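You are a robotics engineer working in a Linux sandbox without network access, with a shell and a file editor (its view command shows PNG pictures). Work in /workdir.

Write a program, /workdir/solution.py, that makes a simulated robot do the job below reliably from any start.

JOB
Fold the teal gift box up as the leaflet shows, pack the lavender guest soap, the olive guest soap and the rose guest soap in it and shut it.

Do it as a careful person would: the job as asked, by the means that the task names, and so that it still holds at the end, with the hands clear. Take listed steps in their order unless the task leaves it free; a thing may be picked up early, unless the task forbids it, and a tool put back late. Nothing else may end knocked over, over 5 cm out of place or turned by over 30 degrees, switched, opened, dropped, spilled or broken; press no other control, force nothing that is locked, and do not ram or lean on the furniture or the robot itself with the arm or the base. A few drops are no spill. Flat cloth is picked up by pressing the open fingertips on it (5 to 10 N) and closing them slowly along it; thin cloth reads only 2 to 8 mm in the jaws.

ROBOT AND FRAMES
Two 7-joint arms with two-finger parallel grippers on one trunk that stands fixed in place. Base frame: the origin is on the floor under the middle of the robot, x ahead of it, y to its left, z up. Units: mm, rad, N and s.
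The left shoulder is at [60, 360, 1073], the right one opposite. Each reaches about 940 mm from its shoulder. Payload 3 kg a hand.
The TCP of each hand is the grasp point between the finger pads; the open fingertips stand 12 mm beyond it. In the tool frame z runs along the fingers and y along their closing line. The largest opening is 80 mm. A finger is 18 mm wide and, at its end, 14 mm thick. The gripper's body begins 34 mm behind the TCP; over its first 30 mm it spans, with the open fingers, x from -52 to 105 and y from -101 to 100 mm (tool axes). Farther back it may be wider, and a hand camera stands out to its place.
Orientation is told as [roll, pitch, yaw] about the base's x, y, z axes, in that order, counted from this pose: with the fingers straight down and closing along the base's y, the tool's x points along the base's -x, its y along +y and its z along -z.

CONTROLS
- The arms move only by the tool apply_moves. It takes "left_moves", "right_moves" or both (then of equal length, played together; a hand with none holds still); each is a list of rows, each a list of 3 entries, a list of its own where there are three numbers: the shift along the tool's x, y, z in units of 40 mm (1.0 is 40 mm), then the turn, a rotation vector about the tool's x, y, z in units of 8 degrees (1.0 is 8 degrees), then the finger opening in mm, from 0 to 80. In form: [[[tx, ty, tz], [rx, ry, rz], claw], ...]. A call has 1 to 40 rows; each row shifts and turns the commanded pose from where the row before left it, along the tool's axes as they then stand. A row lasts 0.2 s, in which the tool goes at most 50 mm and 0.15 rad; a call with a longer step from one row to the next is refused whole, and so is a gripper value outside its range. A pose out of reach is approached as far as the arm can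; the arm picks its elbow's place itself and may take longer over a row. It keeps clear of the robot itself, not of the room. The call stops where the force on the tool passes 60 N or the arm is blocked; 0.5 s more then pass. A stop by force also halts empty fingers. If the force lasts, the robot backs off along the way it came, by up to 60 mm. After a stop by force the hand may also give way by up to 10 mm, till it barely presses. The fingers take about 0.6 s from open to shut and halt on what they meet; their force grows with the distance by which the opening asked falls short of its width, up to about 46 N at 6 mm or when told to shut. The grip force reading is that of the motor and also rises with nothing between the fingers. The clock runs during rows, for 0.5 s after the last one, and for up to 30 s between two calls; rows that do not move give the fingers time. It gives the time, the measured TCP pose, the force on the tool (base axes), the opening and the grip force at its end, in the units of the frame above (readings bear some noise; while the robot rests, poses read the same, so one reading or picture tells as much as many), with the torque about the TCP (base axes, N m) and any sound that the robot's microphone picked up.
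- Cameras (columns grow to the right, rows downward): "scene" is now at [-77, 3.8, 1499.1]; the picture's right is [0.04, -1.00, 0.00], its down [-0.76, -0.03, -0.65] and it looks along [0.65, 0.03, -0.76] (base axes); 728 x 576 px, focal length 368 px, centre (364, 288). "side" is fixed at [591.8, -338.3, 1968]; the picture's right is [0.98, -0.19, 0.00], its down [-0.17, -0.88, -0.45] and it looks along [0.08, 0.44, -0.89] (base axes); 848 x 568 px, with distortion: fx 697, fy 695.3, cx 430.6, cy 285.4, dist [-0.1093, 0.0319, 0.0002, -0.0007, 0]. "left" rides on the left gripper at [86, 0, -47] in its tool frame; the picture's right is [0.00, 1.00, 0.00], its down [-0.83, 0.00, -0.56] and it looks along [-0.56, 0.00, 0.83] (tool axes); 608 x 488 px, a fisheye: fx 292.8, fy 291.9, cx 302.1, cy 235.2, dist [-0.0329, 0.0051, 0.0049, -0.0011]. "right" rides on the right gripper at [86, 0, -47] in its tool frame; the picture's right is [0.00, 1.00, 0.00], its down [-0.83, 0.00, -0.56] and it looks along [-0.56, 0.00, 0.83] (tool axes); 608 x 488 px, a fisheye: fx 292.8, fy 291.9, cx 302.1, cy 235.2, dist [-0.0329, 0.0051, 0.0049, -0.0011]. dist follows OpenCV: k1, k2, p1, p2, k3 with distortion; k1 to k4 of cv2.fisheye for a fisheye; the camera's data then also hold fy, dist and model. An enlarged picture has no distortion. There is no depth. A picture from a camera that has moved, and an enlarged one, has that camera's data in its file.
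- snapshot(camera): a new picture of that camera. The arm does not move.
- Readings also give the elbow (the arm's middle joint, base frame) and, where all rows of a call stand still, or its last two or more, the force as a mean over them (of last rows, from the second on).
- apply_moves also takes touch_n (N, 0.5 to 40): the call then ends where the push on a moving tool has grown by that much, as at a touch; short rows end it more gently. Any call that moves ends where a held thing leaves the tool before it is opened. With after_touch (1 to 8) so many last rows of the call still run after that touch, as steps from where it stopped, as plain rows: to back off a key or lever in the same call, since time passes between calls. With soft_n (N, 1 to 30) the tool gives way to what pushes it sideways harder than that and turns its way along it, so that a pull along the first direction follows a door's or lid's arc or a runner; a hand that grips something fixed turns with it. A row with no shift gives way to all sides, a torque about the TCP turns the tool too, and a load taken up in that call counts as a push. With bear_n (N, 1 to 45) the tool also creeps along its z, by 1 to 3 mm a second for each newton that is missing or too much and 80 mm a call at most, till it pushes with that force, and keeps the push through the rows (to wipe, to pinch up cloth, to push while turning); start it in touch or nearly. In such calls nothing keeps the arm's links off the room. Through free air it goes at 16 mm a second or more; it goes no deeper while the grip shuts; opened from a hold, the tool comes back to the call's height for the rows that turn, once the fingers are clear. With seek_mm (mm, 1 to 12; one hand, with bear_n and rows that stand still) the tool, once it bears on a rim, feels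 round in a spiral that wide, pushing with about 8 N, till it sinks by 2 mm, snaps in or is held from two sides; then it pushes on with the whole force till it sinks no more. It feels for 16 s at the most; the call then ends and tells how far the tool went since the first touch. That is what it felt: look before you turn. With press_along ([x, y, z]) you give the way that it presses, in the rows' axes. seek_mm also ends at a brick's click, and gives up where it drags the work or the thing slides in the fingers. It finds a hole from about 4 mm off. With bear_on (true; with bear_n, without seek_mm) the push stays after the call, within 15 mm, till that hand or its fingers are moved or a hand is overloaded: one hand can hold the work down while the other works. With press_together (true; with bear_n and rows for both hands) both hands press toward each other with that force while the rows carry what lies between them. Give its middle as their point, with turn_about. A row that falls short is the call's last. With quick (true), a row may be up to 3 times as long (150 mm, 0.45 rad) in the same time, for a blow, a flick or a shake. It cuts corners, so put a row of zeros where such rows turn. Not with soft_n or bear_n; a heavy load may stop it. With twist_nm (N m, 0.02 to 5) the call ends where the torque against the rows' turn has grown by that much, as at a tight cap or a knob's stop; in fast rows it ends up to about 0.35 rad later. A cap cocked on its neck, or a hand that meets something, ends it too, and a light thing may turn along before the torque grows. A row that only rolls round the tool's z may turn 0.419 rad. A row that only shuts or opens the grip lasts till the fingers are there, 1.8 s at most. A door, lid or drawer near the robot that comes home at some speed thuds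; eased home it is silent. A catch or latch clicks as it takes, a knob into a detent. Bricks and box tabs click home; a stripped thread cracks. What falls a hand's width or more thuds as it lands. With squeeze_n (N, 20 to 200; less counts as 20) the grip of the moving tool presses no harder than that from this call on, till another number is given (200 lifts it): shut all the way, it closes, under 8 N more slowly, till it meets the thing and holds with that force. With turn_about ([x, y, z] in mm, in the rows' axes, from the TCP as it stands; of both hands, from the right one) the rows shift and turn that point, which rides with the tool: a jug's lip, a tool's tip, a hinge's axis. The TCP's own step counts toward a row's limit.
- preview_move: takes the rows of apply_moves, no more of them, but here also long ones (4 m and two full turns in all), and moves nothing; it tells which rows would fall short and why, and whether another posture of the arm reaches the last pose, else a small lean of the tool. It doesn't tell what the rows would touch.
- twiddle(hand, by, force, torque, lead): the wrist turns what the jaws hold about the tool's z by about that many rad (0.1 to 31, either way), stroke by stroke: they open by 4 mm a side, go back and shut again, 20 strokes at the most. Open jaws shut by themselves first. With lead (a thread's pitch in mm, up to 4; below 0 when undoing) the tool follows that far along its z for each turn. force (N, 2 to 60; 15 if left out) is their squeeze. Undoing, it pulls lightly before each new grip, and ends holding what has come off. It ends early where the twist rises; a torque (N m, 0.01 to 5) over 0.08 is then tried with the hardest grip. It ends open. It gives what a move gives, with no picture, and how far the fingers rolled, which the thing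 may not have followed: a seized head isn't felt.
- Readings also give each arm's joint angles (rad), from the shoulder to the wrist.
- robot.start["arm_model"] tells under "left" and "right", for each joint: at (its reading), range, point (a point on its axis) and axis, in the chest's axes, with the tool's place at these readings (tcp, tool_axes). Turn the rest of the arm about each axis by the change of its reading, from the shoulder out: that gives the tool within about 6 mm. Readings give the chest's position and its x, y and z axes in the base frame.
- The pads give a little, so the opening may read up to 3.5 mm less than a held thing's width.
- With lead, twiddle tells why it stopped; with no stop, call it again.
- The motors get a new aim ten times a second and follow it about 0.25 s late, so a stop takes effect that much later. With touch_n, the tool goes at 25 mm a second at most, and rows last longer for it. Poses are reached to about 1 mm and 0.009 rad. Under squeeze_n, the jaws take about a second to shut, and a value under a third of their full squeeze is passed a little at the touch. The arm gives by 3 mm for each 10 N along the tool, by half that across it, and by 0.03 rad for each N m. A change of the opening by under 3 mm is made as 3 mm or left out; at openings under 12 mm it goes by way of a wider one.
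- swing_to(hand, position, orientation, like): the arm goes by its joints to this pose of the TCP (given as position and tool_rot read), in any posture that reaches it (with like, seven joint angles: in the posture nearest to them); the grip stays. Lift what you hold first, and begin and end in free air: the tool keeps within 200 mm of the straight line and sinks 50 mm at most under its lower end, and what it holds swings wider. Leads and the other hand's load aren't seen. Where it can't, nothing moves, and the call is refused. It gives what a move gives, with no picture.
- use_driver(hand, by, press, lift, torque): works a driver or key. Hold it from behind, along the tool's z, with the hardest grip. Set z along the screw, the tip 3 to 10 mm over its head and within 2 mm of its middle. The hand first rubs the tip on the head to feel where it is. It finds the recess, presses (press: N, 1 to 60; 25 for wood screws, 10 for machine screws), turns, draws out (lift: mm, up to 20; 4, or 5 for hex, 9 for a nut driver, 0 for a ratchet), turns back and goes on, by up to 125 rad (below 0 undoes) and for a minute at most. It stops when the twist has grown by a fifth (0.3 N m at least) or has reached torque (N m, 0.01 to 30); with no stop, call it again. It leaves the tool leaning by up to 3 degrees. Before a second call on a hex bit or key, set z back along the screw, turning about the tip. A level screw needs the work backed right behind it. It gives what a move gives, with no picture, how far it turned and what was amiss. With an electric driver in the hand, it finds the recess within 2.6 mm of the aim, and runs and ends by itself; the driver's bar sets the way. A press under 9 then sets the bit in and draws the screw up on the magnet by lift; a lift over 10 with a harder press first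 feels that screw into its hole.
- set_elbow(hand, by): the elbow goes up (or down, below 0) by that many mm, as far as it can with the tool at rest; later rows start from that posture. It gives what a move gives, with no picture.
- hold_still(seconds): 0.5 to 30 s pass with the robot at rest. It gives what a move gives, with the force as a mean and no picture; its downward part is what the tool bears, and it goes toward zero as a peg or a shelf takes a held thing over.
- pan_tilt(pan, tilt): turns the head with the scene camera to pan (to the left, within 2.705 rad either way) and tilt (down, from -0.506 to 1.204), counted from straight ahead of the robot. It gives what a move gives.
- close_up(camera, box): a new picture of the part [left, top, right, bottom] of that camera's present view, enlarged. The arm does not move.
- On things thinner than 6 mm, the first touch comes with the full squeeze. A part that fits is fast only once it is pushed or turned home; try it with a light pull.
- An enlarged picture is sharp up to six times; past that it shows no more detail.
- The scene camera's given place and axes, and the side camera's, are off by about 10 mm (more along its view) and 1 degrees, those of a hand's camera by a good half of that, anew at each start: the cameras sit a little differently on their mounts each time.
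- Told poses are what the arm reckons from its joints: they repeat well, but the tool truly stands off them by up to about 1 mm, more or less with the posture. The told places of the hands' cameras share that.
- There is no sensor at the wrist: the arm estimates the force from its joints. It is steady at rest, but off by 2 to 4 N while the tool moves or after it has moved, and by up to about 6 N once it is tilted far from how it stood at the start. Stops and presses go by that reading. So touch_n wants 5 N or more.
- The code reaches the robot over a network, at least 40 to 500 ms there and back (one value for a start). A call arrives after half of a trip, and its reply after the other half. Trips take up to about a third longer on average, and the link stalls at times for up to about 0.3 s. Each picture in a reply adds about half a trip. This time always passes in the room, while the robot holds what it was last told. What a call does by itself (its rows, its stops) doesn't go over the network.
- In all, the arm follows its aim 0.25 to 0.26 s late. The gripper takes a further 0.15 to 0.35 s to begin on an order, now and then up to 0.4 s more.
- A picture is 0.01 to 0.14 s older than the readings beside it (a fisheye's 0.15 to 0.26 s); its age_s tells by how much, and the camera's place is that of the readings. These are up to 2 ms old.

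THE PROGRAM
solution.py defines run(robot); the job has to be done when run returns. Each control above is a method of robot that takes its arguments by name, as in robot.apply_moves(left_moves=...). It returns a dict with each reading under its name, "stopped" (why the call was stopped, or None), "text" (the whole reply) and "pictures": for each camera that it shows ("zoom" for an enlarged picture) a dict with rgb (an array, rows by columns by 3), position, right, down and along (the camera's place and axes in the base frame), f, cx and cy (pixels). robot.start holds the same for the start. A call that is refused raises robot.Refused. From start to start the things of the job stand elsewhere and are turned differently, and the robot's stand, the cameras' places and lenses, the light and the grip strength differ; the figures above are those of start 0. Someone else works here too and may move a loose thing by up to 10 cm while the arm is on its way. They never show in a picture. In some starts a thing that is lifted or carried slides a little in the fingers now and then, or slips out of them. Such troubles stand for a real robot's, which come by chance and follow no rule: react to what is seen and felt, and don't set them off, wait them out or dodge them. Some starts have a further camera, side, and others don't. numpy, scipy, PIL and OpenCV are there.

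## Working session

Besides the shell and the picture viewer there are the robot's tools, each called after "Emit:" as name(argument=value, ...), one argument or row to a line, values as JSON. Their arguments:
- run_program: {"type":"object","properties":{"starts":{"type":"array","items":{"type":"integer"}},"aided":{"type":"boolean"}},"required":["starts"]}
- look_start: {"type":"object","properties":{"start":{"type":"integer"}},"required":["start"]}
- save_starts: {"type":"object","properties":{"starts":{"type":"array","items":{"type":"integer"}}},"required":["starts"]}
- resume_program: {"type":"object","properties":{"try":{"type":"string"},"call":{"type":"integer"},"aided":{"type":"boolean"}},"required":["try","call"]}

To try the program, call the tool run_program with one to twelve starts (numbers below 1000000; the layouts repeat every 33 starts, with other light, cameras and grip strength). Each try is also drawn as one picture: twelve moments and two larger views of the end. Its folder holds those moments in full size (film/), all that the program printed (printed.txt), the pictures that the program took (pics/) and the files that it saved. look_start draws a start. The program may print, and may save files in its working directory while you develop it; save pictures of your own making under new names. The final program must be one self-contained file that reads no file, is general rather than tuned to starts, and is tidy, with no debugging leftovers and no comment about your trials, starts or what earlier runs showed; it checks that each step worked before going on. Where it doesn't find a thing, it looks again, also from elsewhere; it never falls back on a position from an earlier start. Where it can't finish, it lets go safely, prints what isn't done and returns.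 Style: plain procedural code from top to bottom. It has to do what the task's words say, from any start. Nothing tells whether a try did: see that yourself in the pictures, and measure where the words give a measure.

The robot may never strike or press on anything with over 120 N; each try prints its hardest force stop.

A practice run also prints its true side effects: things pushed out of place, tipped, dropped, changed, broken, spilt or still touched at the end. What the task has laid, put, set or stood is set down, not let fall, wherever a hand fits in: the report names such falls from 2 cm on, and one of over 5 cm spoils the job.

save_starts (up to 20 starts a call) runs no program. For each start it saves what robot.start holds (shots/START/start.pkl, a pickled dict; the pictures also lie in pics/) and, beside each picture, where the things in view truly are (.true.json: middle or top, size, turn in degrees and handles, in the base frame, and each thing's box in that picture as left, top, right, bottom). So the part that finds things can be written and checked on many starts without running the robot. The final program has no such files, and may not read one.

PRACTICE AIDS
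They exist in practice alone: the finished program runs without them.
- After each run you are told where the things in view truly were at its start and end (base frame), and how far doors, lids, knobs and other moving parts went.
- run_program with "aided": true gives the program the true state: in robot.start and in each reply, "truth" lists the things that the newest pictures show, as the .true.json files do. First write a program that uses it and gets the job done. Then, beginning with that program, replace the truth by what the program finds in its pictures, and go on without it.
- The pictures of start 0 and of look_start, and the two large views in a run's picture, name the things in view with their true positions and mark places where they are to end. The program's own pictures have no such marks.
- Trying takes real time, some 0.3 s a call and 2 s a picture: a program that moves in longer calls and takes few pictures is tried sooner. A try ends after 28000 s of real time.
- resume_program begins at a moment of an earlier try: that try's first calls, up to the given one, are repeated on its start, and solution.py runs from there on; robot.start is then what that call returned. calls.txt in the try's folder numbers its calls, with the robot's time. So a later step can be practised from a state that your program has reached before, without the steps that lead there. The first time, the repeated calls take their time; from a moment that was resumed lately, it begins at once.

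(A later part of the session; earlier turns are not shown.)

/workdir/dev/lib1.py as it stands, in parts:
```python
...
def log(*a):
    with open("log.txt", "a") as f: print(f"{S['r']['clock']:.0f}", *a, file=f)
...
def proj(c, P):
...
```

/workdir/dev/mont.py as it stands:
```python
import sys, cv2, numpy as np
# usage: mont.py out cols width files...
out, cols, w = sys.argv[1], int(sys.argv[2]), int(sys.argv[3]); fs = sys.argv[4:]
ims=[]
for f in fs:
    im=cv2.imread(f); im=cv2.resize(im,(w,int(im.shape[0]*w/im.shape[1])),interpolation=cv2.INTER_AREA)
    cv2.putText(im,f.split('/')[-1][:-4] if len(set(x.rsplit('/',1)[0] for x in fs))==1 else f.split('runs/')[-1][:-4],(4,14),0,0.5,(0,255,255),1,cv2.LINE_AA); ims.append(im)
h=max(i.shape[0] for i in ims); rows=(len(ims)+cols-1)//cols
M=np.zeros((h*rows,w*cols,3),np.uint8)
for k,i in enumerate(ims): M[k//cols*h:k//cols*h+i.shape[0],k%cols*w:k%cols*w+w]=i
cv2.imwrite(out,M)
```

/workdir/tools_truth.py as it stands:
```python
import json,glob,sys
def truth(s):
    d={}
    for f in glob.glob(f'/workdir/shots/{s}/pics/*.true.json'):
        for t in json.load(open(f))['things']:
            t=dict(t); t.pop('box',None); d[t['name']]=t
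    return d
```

```bash
cd /workdir; d=$(ls -d runs/* | tail -1); echo $d; cat $d/log.txt; tail -1 $d/calls.txt; python3 dev/mont.py pics/a.png 1 600 $d/z3.png
```

```text
runs/029_start3
606 56 [  0.2 -34.7  56.1] F [-0.8 -0.4  2. ] LS=89 RS=89 LFE=90 FW=89 WT=84 IW=95 BW=87 LID=90 LW=98 RW=98 FL=89 box=[520, 23, 750] 0 t0 
606 None
607 53 [  0.4 -34.7  53.1] F [-1.4 -0.2  1.6] LID=92 FL=88 
607 None
608 51 [  0.1 -34.7  51.6] F [-1.  -0.6  2.1] FL=87 
608 None
610 49 [  0.3 -34.8  49.9] F [-0.7 -0.4  3.2] BW=88 LID=93 FL=86 
610 None
611 47 [  0.3 -34.8  48.2] F [-0.5 -0.7  3. ] LS=90 RS=90 LID=94 FL=85 
611 None
612 45 [  0.4 -34.9  46.1] F [-1.  -0.8  4.3] LID=96 FL=84 
612 None
616 held [  0.4 -34.9  46.1] F [-0.9 -1.   4. ]  
618 up [  0.  -34.6  69.6] F [-0.8 -0.8  0.4]  
642 end [ -0.1 200.2 149.9] F [ 0.2  0.1 -0.2] LBE=90 RBE=90 
237 642.7 s close_up
```

View /workdir/pics/a.png

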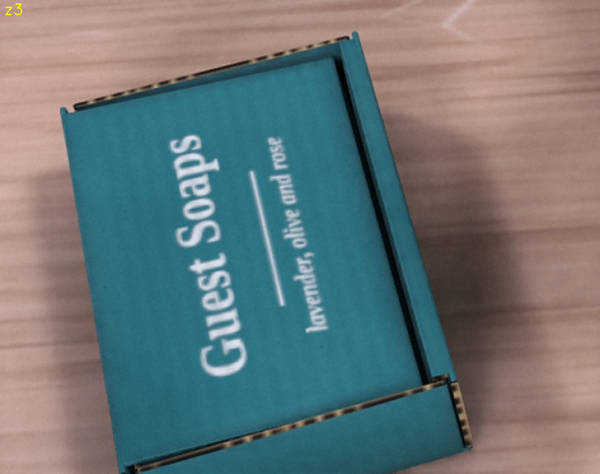

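```bash
cd /workdir/dev; cat r2.py; python3 r2.py
```

```text
from lib0 import *
import sys; sys.path.append('..')
from tools_truth import truth
out=[]
s_=0.36
for s in range(20):
    p=pickle.load(open(f'../shots/{s}/start.pkl','rb')); c=p['pictures']['scene']; z=truth(s)['teal gift box']['centre'][2]
    X=np.arange(1200,250,-1/s_); Y=np.arange(850,-550,-1/s_); yy,xx=np.meshgrid(Y,X)
    q=proj(c,np.stack([xx,yy,xx*0+z],-1)).astype(np.float32)
    im=cv2.remap(c['rgb'],q[...,0],q[...,1],cv2.INTER_LINEAR)[...,::-1].copy()
    f=lambda x,y:(int((850-y)*s_),int((1200-x)*s_))
    for y in(360,-360): cv2.circle(im,f(60,y),int(780*s_),(0,0,255),1)
    for x in (400,600,800): cv2.line(im,f(x,850),f(x,-550),(255,255,255),1)
    for y in (0,200): cv2.line(im,f(1200,y),f(250,y),(255,255,255),1)
    cv2.putText(im,str(s),(5,25),0,0.9,(0,255,255),2); out.append(im)
cv2.imwrite('../pics/a.png',np.vstack([np.hstack(out[i:i+4]) for i in range(0,20,4)]))
```

View /workdir/pics/a.png

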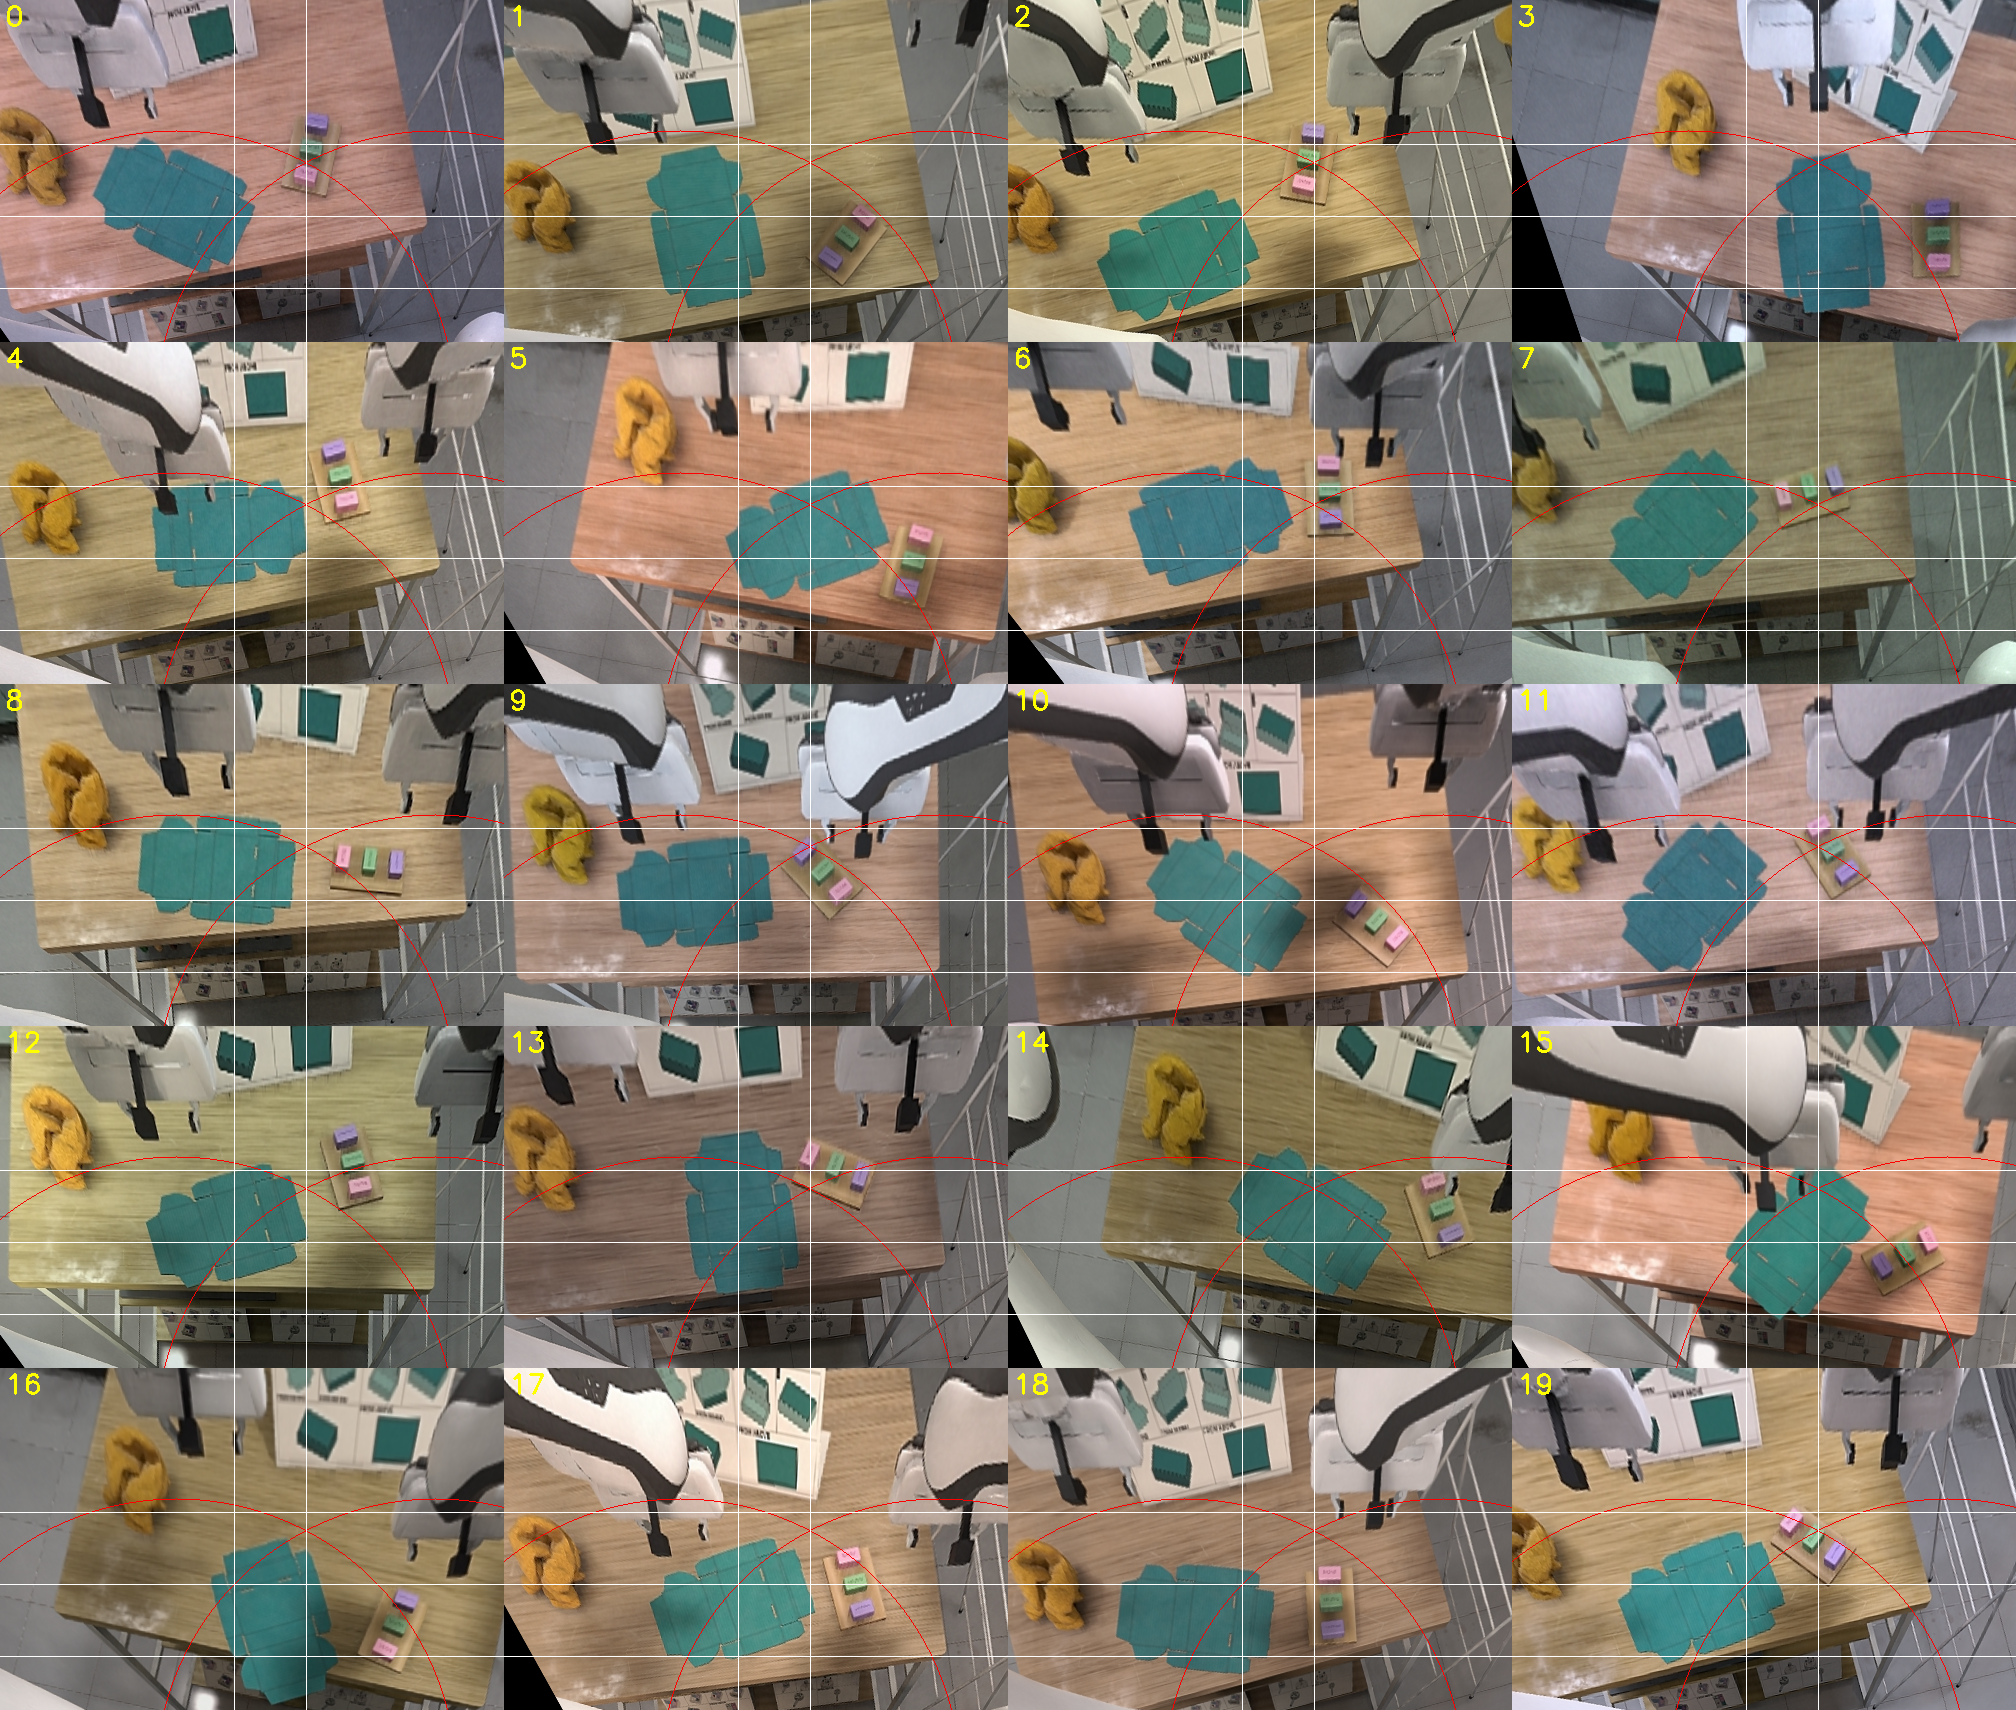

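```bash
cd /workdir; cat tools_truth.py; cat dev/e8.py dev/e9.py | head -40; python3 - <<'E'
import pickle,numpy as np
from tools_truth import truth
np.set_printoptions(suppress=True,precision=2,linewidth=200)
names=set()
for s in range(20):
    T=truth(s); names|=set(T)
    p=pickle.load(open(f'shots/{s}/start.pkl','rb'))
    b=T['teal gift box']
    print(s,'L',np.round(p['left_position']),'R',np.round(p['right_position']),'box',b['centre'],b['yaw'],'towel',T.get('hand towel',{}).get('centre'),p['head pan, tilt'],list(p['pictures']))
print(names)
print(p['arm_model']); print({k:v for k,v in p['pictures']['scene'].items() if k!='rgb'}); print({k:v for k,v in p['pictures']['left'].items() if k!='rgb'})
E
```

```text
import json,glob,sys
def truth(s):
    d={}
    for f in glob.glob(f'/workdir/shots/{s}/pics/*.true.json'):
        for t in json.load(open(f))['things']:
            t=dict(t); t.pop('box',None); d[t['name']]=t
    return d
def run(robot):
    init(robot); snap("scene"); true_box(); h = "right"; A = att(0)
    tips(h, [[54, -58, 100], [54, -58, 58]], A, 0, step=30); tip(h, [54, -58, 42], A, touch_n=20, step=1); rep("press top", h); print(S["r"]["text"])
    up(h, 70); rep("rel", h)
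    tips(h, [[0, -58, 70], [0, -58, 30]], A, 40); tips(h, [[0, -58, 30]], A, 0); rep(f"grip {S['r']['right_gripper_width']}", h)
    tips(h, [[-50, -135, 30]], A, 0); rep("pulled", h); tips(h, [at(h)], A, 40); up(h); tip(h, [200, 0, 150]); snap("scene"); true_box()
    hold("left", -65, 170, out_att(-1), 50, 25, 100)
    crease("right", att(270), (92, 182), (1, 0), 40, 170, 5, "RW"); snap("right")
    crease("right", att(0, 6), (40, 222.7), (0, 1), 40, 170, 5, "FL")
    up("left"); tip("left", [-200, 180, 100], att(270), 0)
    hold("right", 65, 170, out_att(1), 50, 25, 100); snap("left")
    crease("left", att(270), (-92, 182), (-1, 0), 40, 170, 5, "LW")
    up("right"); tip("right", [250, 50, 150]); tip("left", [-250, 50, 150])
    zoom("scene", W([0, 160, 20]), 110, "z1"); rep("end", h)
def run(robot):
    init(robot); snap("scene"); true_box(); h = "right"; A = att(0, 10); x = 66
    def st(t): rep(f"{t} {S['r'][h + '_gripper_width']} {S['r'][h + '_grasp_force']}", h)
    for g, y in ((28, -52), (18, -55), (14, -56), (9, -58)):
        tips(h, [[x, y, 14]] * 4, A, g, squeeze_n=20); st("pinch")
    for z in (11, 9, 8, 7):
        tips(h, [[x, y, z]], A, g, step=1, touch_n=25); st("down")
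    print(S["r"]["text"][-300:])
    tips(h, [at(h)] * 4, A, 30); st("open"); up(h); tip(h, [200, -100, 150]); rep("end", h)
    zoom("scene", W([0, 0, 30]), 120, "z3"); rep("end", h)
0 L [ 537.  310. 1041.] R [ 420. -577. 1063.] box [627.0, 318.0, 744.0] -25.0 towel None [0.044, 0.866] ['scene', 'right', 'left', 'side']
1 L [ 485.  314. 1040.] R [ 586. -192. 1088.] box [531.0, 290.0, 748.0] -78.0 towel [634.0, -366.0, 1179.0] [0.127, 0.878] ['scene', 'right', 'left', 'side']
2 L [502. 410. 995.] R [ 527.  -96. 1019.] box [520.0, 352.0, 737.0] 23.0 towel [694.0, -288.0, 1168.0] [0.297, 0.827] ['scene', 'right', 'left', 'side']
3 L [ 484.  -32. 1088.] R [ 506. -460. 1010.] box [502.0, -53.0, 750.0] -85.0 towel [384.0, -671.0, 1181.0] [-0.316, 0.878] ['scene', 'right', 'left', 'side']
4 L [521. 242. 984.] R [ 604. -185.  984.] box [683.0, 279.0, 736.0] -175.0 towel [776.0, -370.0, 1168.0] [0.061, 0.747] ['scene', 'right', 'left', 'side']
5 L [ 552.  111. 1055.] R [ 507. -436.  987.] box [680.0, -30.0, 742.0] 20.0 towel [551.0, -582.0, 1173.0] [-0.105, 0.82] ['scene', 'right', 'left', 'side']
6 L [ 554.  359. 1062.] R [ 550. -104. 1023.] box [673.0, 318.0, 746.0] -162.0 towel [774.0, -334.0, 1177.0] [-0.024, 0.62] ['scene', 'right', 'left', 'side']
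7 L [ 525.  441. 1047.] R [ 429. -560. 1067.] box [696.0, 344.0, 750.0] 43.0 towel [710.0, -305.0, 1181.0] [0.124, 0.749] ['scene', 'right', 'left', 'side']
8 L [ 495.  169. 1087.] R [ 498. -216. 1055.] box [684.0, 201.0, 751.0] -4.0 towel [762.0, -480.0, 1182.0] [-0.084, 0.815] ['scene', 'right', 'left', 'side']
9 L [ 491.  292. 1015.] R [ 479.  -73. 1004.] box [604.0, 285.0, 736.0] 6.0 towel None [0.11, 0.829] ['scene', 'right', 'left', 'side']
10 L [ 466.  224. 1041.] R [ 619. -199.  995.] box [583.0, 199.0, 743.0] -34.0 towel [604.0, -461.0, 1174.0] [0.009, 0.855] ['scene', 'right', 'left', 'side']
11 L [ 428.  316. 1060.] R [ 480.  -72. 1040.] box [645.0, 329.0, 739.0] 47.0 towel [687.0, -355.0, 1171.0] [0.136, 0.799] ['scene', 'right', 'left', 'side']
12 L [ 558.  241. 1038.] R [ 555. -275. 1033.] box [657.0, 175.0, 745.0] 16.0 towel [653.0, -415.0, 1177.0] [-0.007, 0.766] ['scene', 'right', 'left', 'side']
13 L [ 586.  357. 1040.] R [ 561. -138. 1029.] box [626.0, 175.0, 743.0] -83.0 towel [724.0, -410.0, 1174.0] [0.152, 0.777] ['scene', 'right', 'left', 'side']
14 L [ 650.   23. 1073.] R [ 425. -296. 1014.] box [600.0, -25.0, 742.0] -34.0 towel None [-0.26, 0.838] ['scene', 'right', 'left', 'side']
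15 L [ 405.   61. 1064.] R [ 462. -312. 1084.] box [561.0, 67.0, 746.0] -127.0 towel [523.0, -535.0, 1177.0] [-0.106, 0.86] ['scene', 'right', 'left', 'side']
16 L [ 572.  157. 1040.] R [ 452. -247.  984.] box [551.0, 91.0, 745.0] 106.0 towel None [-0.094, 0.885] ['scene', 'right', 'left', 'side']
17 L [490. 236. 973.] R [ 422. -240. 1024.] box [552.0, 159.0, 736.0] 18.0 towel [587.0, -412.0, 1167.0] [-0.202, 0.738] ['scene', 'right', 'left', 'side']
18 L [ 563.  397. 1007.] R [521. -81. 997.] box [519.0, 292.0, 750.0] -7.0 towel None [0.251, 0.88] ['scene', 'right', 'left', 'side']
19 L [ 520.  339. 1050.] R [ 567. -113. 1034.] box [578.0, 254.0, 747.0] 20.0 towel [744.0, -344.0, 1178.0] [0.197, 0.808] ['scene', 'right', 'left', 'side']
{'teal gift box right front ear', 'teal gift box right side', 'lavender guest soap', 'teal gift box front wall', 'hand towel', 'teal gift box wall top', 'teal gift box left back ear', 'soap drying board', 'teal gift box inside', 'teal gift box right back ear', 'rose guest soap', 'teal gift box back wall', 'olive guest soap', 'teal gift box right lid wing', 'teal gift box left side', 'teal gift box lid flap', 'teal gift box lid', 'teal gift box left lid wing', 'teal gift box inner wall', 'teal gift box', 'teal gift box left front ear'}
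{'left': {'at': [0.02147, -0.23318, 0.02286, 2.38656, 0.00646, 0.98855, 0.04084], 'range': [[-2.86234, 2.86234], [-1.72788, 1.72788], [-2.86234, 2.86234], [0.10472, 3.03687], [-2.86234, 2.86234], [-0.57596, 3.12414], [-3.64774, 2.07694]], 'point': [[60.0, 360.0, 0.0], [60.0, 360.0, 0.0], [-13.0, 361.6, 307.4], [67.2, 358.0, 326.5], [432.9, 342.7, 184.1], [432.9, 342.7, 184.1], [520.8, 339.2, 77.1]], 'axis': [[0.0, 0.0, -1.0], [0.0214, 0.9998, 0.0], [0.231, -0.0049, -0.9729], [0.0436, 0.999, 0.0053], [-0.8344, 0.0335, 0.5502], [0.0401, 0.9992, -0.0001], [0.0004, 0.0001, 1.0]], 'slides': [False, False, False, False, False, False, False], 'tcp': [520.8, 339.2, -22.9], 'tool_axes': [[-1.0, -0.0007, 0.0004], [-0.0007, 1.0, -0.0001], [-0.0004, -0.0001, -1.0]]}, 'right': {'at': [0.36826, 0.08622, 0.08622, 2.06001, -0.00942, 0.99588, 0.45728], 'range': [[-2.86234, 2.86234], [-1.72788, 1.72788], [-2.86234, 2.86234], [0.10472, 3.03687], [-2.86234, 2.86234], [-0.57596, 3.12414], [-3.64774, 2.07694]], 'point': [[60.0, -360.0, 0.0], [60.0, -360.0, 0.0], [85.4, -350.2, 314.8], [159.2, -314.1, 307.7], [488.6, -152.1, 168.1], [488.6, -152.1, 168.1], [567.5, -113.1, 61.0]], 'axis': [[0.0, 0.0, 1.0], [-0.3601, 0.9329, 0.0], [0.0804, 0.031, 0.9963], [-0.4388, 0.8985, 0.0074], [0.7522, 0.3719, -0.544], [-0.4434, 0.8963, -0.0004], [-0.0001, -0.0006, -1.0]], 'slides': [False, False, False, False, False, False, False], 'tcp': [567.5, -113.1, -39.0], 'tool_axes': [[-1.0, -0.0021, 0.0001], [-0.0021, 1.0, -0.0006], [-0.0001, -0.0006, -1.0]]}}
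{'position': array([ -75. ,   17.7, 1504.4]), 'right': array([ 0.2 , -0.98,  0.  ]), 'down': array([-0.71, -0.14, -0.69]), 'along': array([ 0.68,  0.14, -0.72]), 'f': 327.5, 'cx': 364.0, 'cy': 288.0, 'age_s': 0.119}
{'position': array([ 435.7,  339.5, 1097.6]), 'right': array([-0.,  1., -0.]), 'down': array([0.83, 0.  , 0.56]), 'along': array([ 0.56,  0.  , -0.83]), 'f': 292.8, 'cx': 302.1, 'cy': 235.2, 'fy': 291.9, 'dist': array([-0.03,  0.01,  0.  , -0.  ]), 'model': 'fisheye', 'age_s': 0.244}
```

```bash
cd /workdir; python3 dev/mont.py pics/a.png 3 640 shots/2/pics/000_scene.png shots/7/pics/000_scene.png shots/3/pics/000_scene.png shots/2/pics/000_side.png shots/18/pics/000_scene.png shots/14/pics/000_scene.png; cat runs/003_start0/pics/003_zoom.json; cat runs/003_start0/pics/002_left.json;  cat runs/002_start0/pics/005_zoom.json runs/002_start0/pics/000_scene.json
```

```text
{"position": [651.2, 360.1, 1043.7], "right": [0.0015, 1.0, 0.0019], "down": [1.0, -0.0015, 0.0033], "along": [0.0033, 0.0019, -1.0], "f": 294.5, "cx": 308.9, "cy": 293.1, "age_s": 0.208}{"position": [651.3, 360.1, 1043.7], "right": [0.0016, 1.0, 0.0017], "down": [1.0, -0.0016, 0.003], "along": [0.003, 0.0017, -1.0], "f": 292.8, "cx": 302.1, "cy": 235.2, "fy": 291.9, "dist": [-0.0329, 0.0051, 0.0049, -0.0011], "model": "fisheye", "age_s": 0.219}{"position": [-77.0, 3.8, 1499.1], "right": [0.0434, -0.9991, 0.0], "down": [-0.7612, -0.033, -0.6477], "along": [0.6471, 0.0281, -0.7619], "f": 1764.5, "cx": 779.2, "cy": 974.4, "age_s": 0.098}{"position": [-77.0, 3.8, 1499.1], "right": [0.0433, -0.9991, 0.0], "down": [-0.7612, -0.033, -0.6477], "along": [0.6471, 0.0281, -0.7619], "f": 367.6, "cx": 364.0, "cy": 288.0, "age_s": 0.087}
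```

View /workdir/pics/a.png

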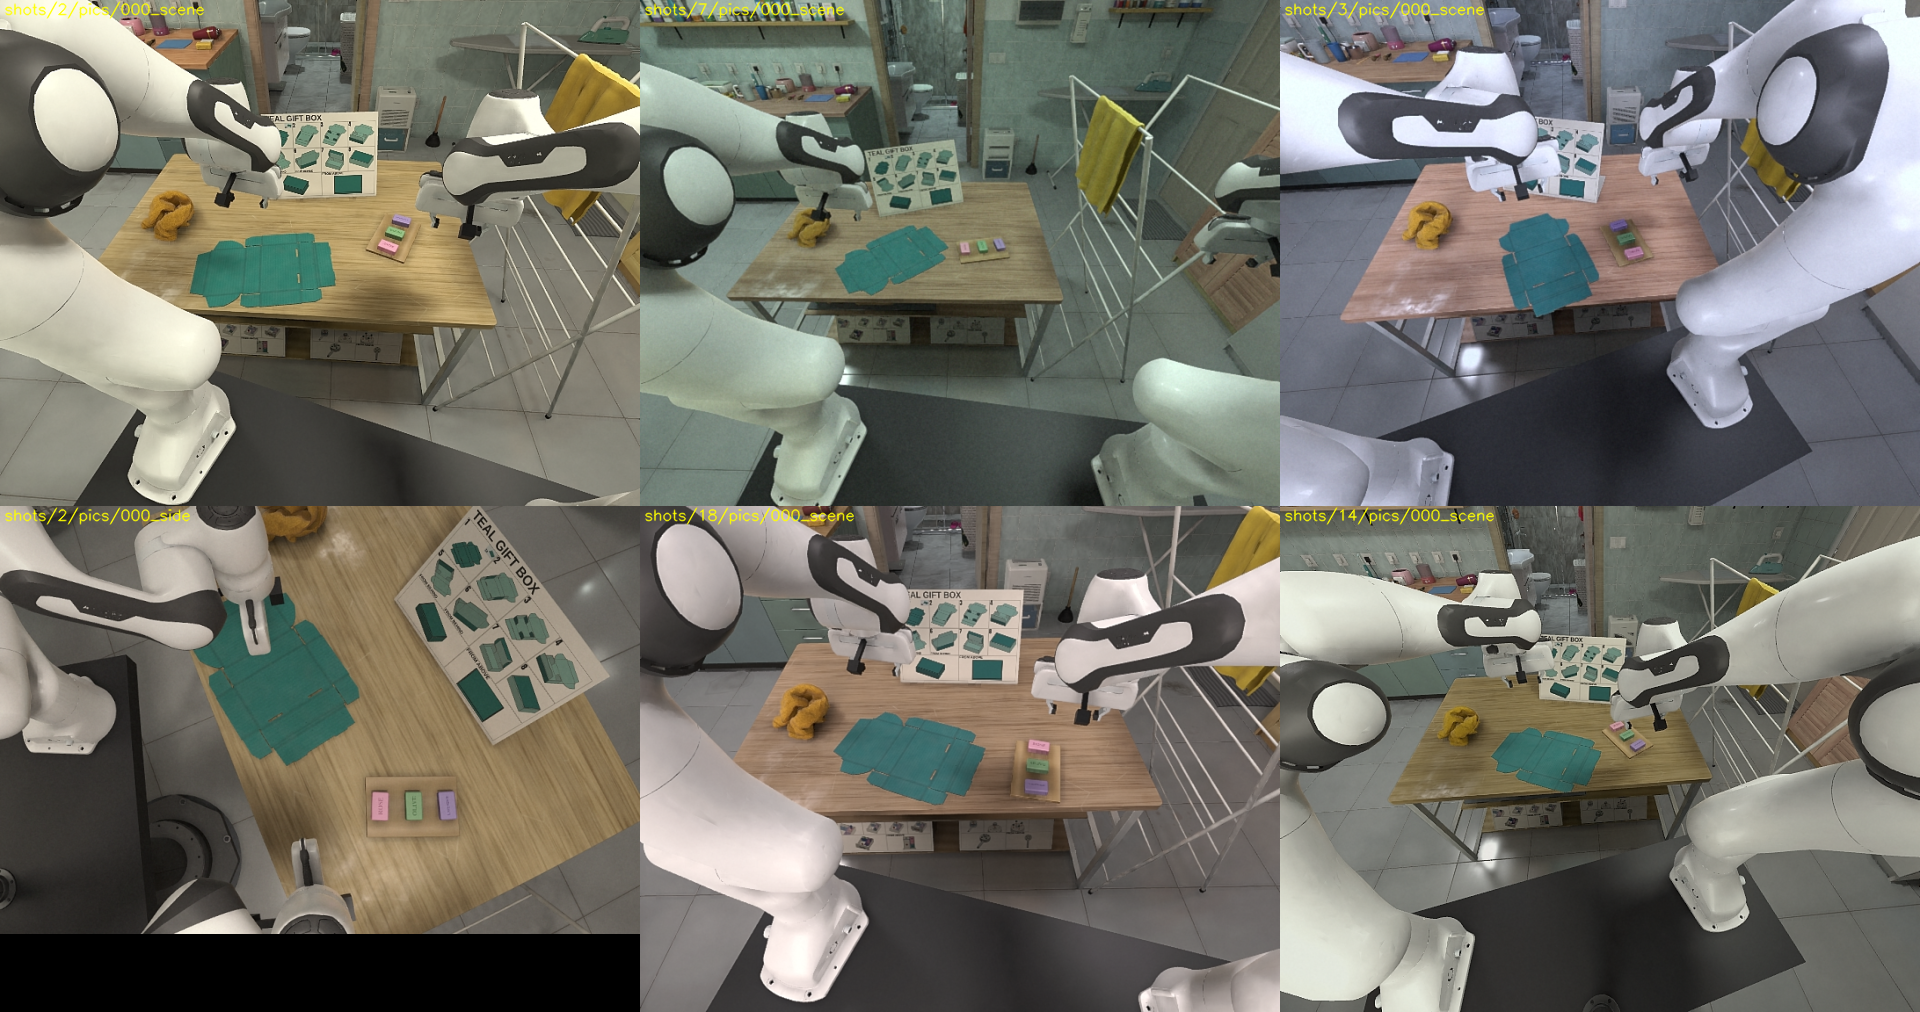

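Emit:
save_starts(
  starts=[33,34,35,36,37,38,39,40,41,42,43,44,45,46,47,48,49,50,51,52],
)

```text
shots/33: start.pkl, pics/000_scene.true.json, pics/000_right.true.json, pics/000_left.true.json, pics/000_side.true.json
shots/34: start.pkl, pics/000_scene.true.json, pics/000_right.true.json, pics/000_left.true.json, pics/000_side.true.json
shots/35: start.pkl, pics/000_scene.true.json, pics/000_right.true.json, pics/000_left.true.json, pics/000_side.true.json
shots/36: start.pkl, pics/000_scene.true.json, pics/000_right.true.json, pics/000_left.true.json, pics/000_side.true.json
shots/37: start.pkl, pics/000_scene.true.json, pics/000_right.true.json, pics/000_left.true.json, pics/000_side.true.json
shots/38: start.pkl, pics/000_scene.true.json, pics/000_right.true.json, pics/000_left.true.json, pics/000_side.true.json
shots/39: start.pkl, pics/000_scene.true.json, pics/000_right.true.json, pics/000_left.true.json, pics/000_side.true.json
shots/40: start.pkl, pics/000_scene.true.json, pics/000_right.true.json, pics/000_left.true.json, pics/000_side.true.json
shots/41: start.pkl, pics/000_scene.true.json, pics/000_right.true.json, pics/000_left.true.json, pics/000_side.true.json
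shots/42: start.pkl, pics/000_scene.true.json, pics/000_right.true.json, pics/000_left.true.json, pics/000_side.true.json
shots/43: start.pkl, pics/000_scene.true.json, pics/000_right.true.json, pics/000_left.true.json, pics/000_side.true.json
shots/44: start.pkl, pics/000_scene.true.json, pics/000_right.true.json, pics/000_left.true.json, pics/000_side.true.json
shots/45: start.pkl, pics/000_scene.true.json, pics/000_right.true.json, pics/000_left.true.json, pics/000_side.true.json
shots/46: start.pkl, pics/000_scene.true.json, pics/000_right.true.json, pics/000_left.true.json, pics/000_side.true.json
shots/47: start.pkl, pics/000_scene.true.json, pics/000_right.true.json, pics/000_left.true.json, pics/000_side.true.json
shots/48: start.pkl, pics/000_scene.true.json, pics/000_right.true.json, pics/000_left.true.json, pics/000_side.true.json
shots/49: start.pkl, pics/000_scene.true.json, pics/000_right.true.json, pics/000_left.true.json, pics/000_side.true.json
shots/50: start.pkl, pics/000_scene.true.json, pics/000_right.true.json, pics/000_left.true.json, pics/000_side.true.json
shots/51: start.pkl, pics/000_scene.true.json, pics/000_right.true.json, pics/000_left.true.json, pics/000_side.true.json
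shots/52: start.pkl, pics/000_scene.true.json, pics/000_right.true.json, pics/000_left.true.json, pics/000_side.true.json
```

```bash
cd /workdir/dev; cat > c1.py <<'E'
from lib1 import *
import sys; sys.path.append('..')
from tools_truth import truth
np.set_printoptions(precision=2)
rows=[]
for s in list(range(20))+list(range(33,53)):
    p=pickle.load(open(f'../shots/{s}/start.pkl','rb')); c=p['pictures']['scene']; T=truth(s)
    if s in (2,7):
        u={7:(549,433),2:(622,474)}[s]; d=c['along']+c['right']*(u[0]-c['cx'])/c['f']+c['down']*(u[1]-c['cy'])/c['f']; print('post',c['position']-d*c['position'][2]/d[2])
    def col(P,r=2):
        u=np.round(proj(c,P)).astype(int); x=np.median(c['rgb'][u[1]-r:u[1]+r+1,u[0]-r:u[0]+r+1].reshape(-1,3),0)+3.0
        return np.array([np.log(x[0]/x[1]),np.log(x[2]/x[1]),np.log(x[1])])
    b=np.array(T['teal gift box']['centre']); bd=T['soap drying board']; a=np.radians(bd['yaw']); bp=np.array(bd['centre'])+[0,0,5]
    tb=np.median([col(b+[260*np.cos(t),260*np.sin(t),0],3) for t in np.linspace(-2,2,15)],0)
    rows.append([col(b),tb,col([560,-100,0],8),np.median([col(bp+k*np.array([np.cos(a),np.sin(a),0]),1) for k in(-52,52)],0)]+[col(np.array(T[n+' guest soap']['centre'])+[0,0,8]) for n in('lavender','olive','rose')])
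    if s>32: print(s,b,T['teal gift box']['yaw'],truth(s-33)['teal gift box']['centre'],[T[n+' guest soap']['size'][2] for n in('lavender','olive','rose')],[T[n+' guest soap']['tilt'] for n in('lavender','olive','rose')],len(p['pictures']))
R=np.array(rows)
for i,n in enumerate('teal table floor board lav olive rose'.split()):
    D=R[:,i]-R[:,1]; F=R[:,i]-R[:,2]
    print(n,'abs',R[:,i].min(0),R[:,i].max(0),' -table',D.min(0),D.max(0),' -floor',F.min(0)[:2],F.max(0)[:2])
E
python3 c1.py
```

```text
Traceback (most recent call last):
  File "/workdir/dev/c1.py", line 13, in <module>
    b=np.array(T['teal gift box']['centre']); bd=T['soap drying board']; a=np.radians(bd['yaw']); bp=np.array(bd['centre'])+[0,0,5]
                                                 ~^^^^^^^^^^^^^^^^^^^^^
KeyError: 'soap drying board'
```

```bash
cd /workdir/dev; sed -i "s/^    if s in (2,7):/    if not all(k in T for k in ('soap drying board','lavender guest soap','olive guest soap','rose guest soap')): print('skip',s); continue\n    if s in (2,7):/" c1.py; python3 c1.py
```

```text
skip 0
skip 1
skip 2
skip 7
skip 12
skip 17
33 [627. 318. 744.] -25.0 [627.0, 318.0, 744.0] [21.0, 21.0, 21.0] [0, 0, 0] 4
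34 [531. 290. 748.] -78.0 [531.0, 290.0, 748.0] [21.0, 21.0, 21.0] [0, 0, 0] 4
skip 35
36 [502. -53. 750.] -85.0 [502.0, -53.0, 750.0] [21.0, 21.0, 21.0] [0, 0, 0] 4
37 [683. 279. 736.] -175.0 [683.0, 279.0, 736.0] [21.0, 21.0, 21.0] [0, 0, 0] 4
38 [680. -29. 742.] 20.0 [680.0, -30.0, 742.0] [21.0, 21.0, 21.0] [0, 0, 0] 4
39 [673. 318. 746.] -162.0 [673.0, 318.0, 746.0] [21.0, 21.0, 21.0] [0, 0, 0] 4
skip 40
41 [684. 201. 751.] -4.0 [684.0, 201.0, 751.0] [21.0, 21.0, 21.0] [0, 0, 0] 4
42 [604. 285. 736.] 6.0 [604.0, 285.0, 736.0] [21.0, 21.0, 21.0] [0, 0, 0] 4
43 [583. 199. 743.] -34.0 [583.0, 199.0, 743.0] [21.0, 21.0, 21.0] [0, 0, 0] 4
44 [645. 329. 739.] 47.0 [645.0, 329.0, 739.0] [21.0, 21.0, 21.0] [0, 0, 0] 4
skip 45
skip 46
skip 47
48 [561.  67. 746.] -127.0 [561.0, 67.0, 746.0] [21.0, 21.0, 21.0] [0, 0, 0] 4
49 [551.  91. 745.] 106.0 [551.0, 91.0, 745.0] [21.0, 21.0, 21.0] [0, 0, 0] 4
50 [552. 159. 736.] 18.0 [552.0, 159.0, 736.0] [21.0, 21.0, 21.0] [0, 0, 0] 4
skip 51
52 [578. 254. 747.] 20.0 [578.0, 254.0, 747.0] [21.0, 21.0, 21.0] [0, 0, 0] 4
teal abs [-0.88 -0.1   4.66] [-0.51  0.12  5.02]  -table [-1.14  0.07 -0.31] [-0.68  0.54  0.09]  -floor [-0.96 -0.01] [-0.64  0.22]
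table abs [ 0.1  -0.57  4.62] [ 0.31 -0.05  5.15]  -table [0. 0. 0.] [0. 0. 0.]  -floor [ 0.02 -0.51] [0.24 0.04]
floor abs [-0.01 -0.2   3.64] [0.17 0.02 4.52]  -table [-0.24 -0.04 -1.28] [-0.02  0.51 -0.58]  -floor [0. 0.] [0. 0.]
board abs [-0.03 -0.48  4.55] [ 0.26 -0.19  5.21]  -table [-0.15 -0.17 -0.41] [0.06 0.11 0.31]  -floor [-0.02 -0.4 ] [ 0.22 -0.09]
lav abs [ 0.11 -0.28  4.39] [0.25 0.42 5.16]  -table [-0.09  0.06 -0.63] [0.06 0.83 0.32]  -floor [ 0.05 -0.14] [0.18 0.51]
olive abs [-0.34 -0.4   4.56] [ 0.16 -0.11  5.3 ]  -table [-0.57 -0.15 -0.5 ] [0.01 0.28 0.49]  -floor [-0.39 -0.27] [ 0.1  -0.08]
rose abs [ 0.16 -0.34  4.62] [0.4  0.25 5.33]  -table [ 0.02  0.04 -0.38] [0.22 0.66 0.44]  -floor [ 0.1  -0.22] [0.34 0.33]
```

```bash
cd /workdir/dev; cat r1.py; cat > r3.py <<'E'
from lib1 import *
z,r,T=pickle.load(open('../runs/003_start0/topz.pkl','rb'))
print(z['rgb'].shape)
E
python3 r3.py; python3 r1.py
```

```text
from lib0 import *
def rect(z,O,U,V,ur,vr,s,grid=10,lab=20):
    u=np.arange(ur[0],ur[1],1/s); v=np.arange(vr[0],vr[1],1/s); uu,vv=np.meshgrid(u,v)
    P=O+uu[...,None]*U+vv[...,None]*V; q=proj(z,P).astype(np.float32)
    im=cv2.remap(z['rgb'],q[...,0],q[...,1],cv2.INTER_CUBIC)[...,::-1].copy(); ov=im.copy()
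    for a in range(int(np.ceil(ur[0]/grid))*grid,ur[1],grid):
        cv2.line(ov,(int((a-ur[0])*s),0),(int((a-ur[0])*s),9999),(0,0,255) if a==0 else (255,255,0),1)
        if a%lab==0: cv2.putText(im,str(a),(int((a-ur[0])*s),12),0,0.4,(0,255,255),1);cv2.putText(ov,str(a),(int((a-ur[0])*s),12),0,0.4,(0,255,255),1)
    for a in range(int(np.ceil(vr[0]/grid))*grid,vr[1],grid):
        cv2.line(ov,(0,int((a-vr[0])*s)),(9999,int((a-vr[0])*s)),(0,0,255) if a==0 else (255,255,0),1)
        if a%lab==0: cv2.putText(im,str(a),(0,int((a-vr[0])*s)),0,0.4,(0,255,255),1);cv2.putText(ov,str(a),(0,int((a-vr[0])*s)),0,0.4,(0,255,255),1)
    return cv2.addWeighted(im,0.75,ov,0.25,0)
if __name__=='__main__':
  out=[]
  for n,ax,ur,vr,s,g,l in (('gd',1,(-60,20),(-45,45),7,5,10),('gc',0,(-60,20),(-45,45),7,5,10),('hc',0,(-260,20),(-160,155),2,20,40),('hd',1,(-260,20),(-160,155),2,20,40)):
    z,r,t=pickle.load(open(f'../runs/003_start0/{n}.pkl','rb'))
    R=rpy2R(r['left_tool_rot']); out.append(rect(z,np.array(r['left_position']),R[:,2],R[:,ax],ur,vr,s,g,l)[:630,:560])
  cv2.imwrite('../pics/a.png',np.vstack([np.hstack(out[:2]),np.hstack(out[2:])]))
  z,r,t=pickle.load(open(f'../runs/003_start0/top.pkl','rb'))
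  a=np.radians(-25.3)
  cv2.imwrite('../pics/b.png',rect(z,np.array([627,318.3,746.]),np.array([np.cos(a),np.sin(a),0]),np.array([-np.sin(a),np.cos(a),0]),(-170,170),(-190,290),2.5,20,20))
(608, 608, 3)
```

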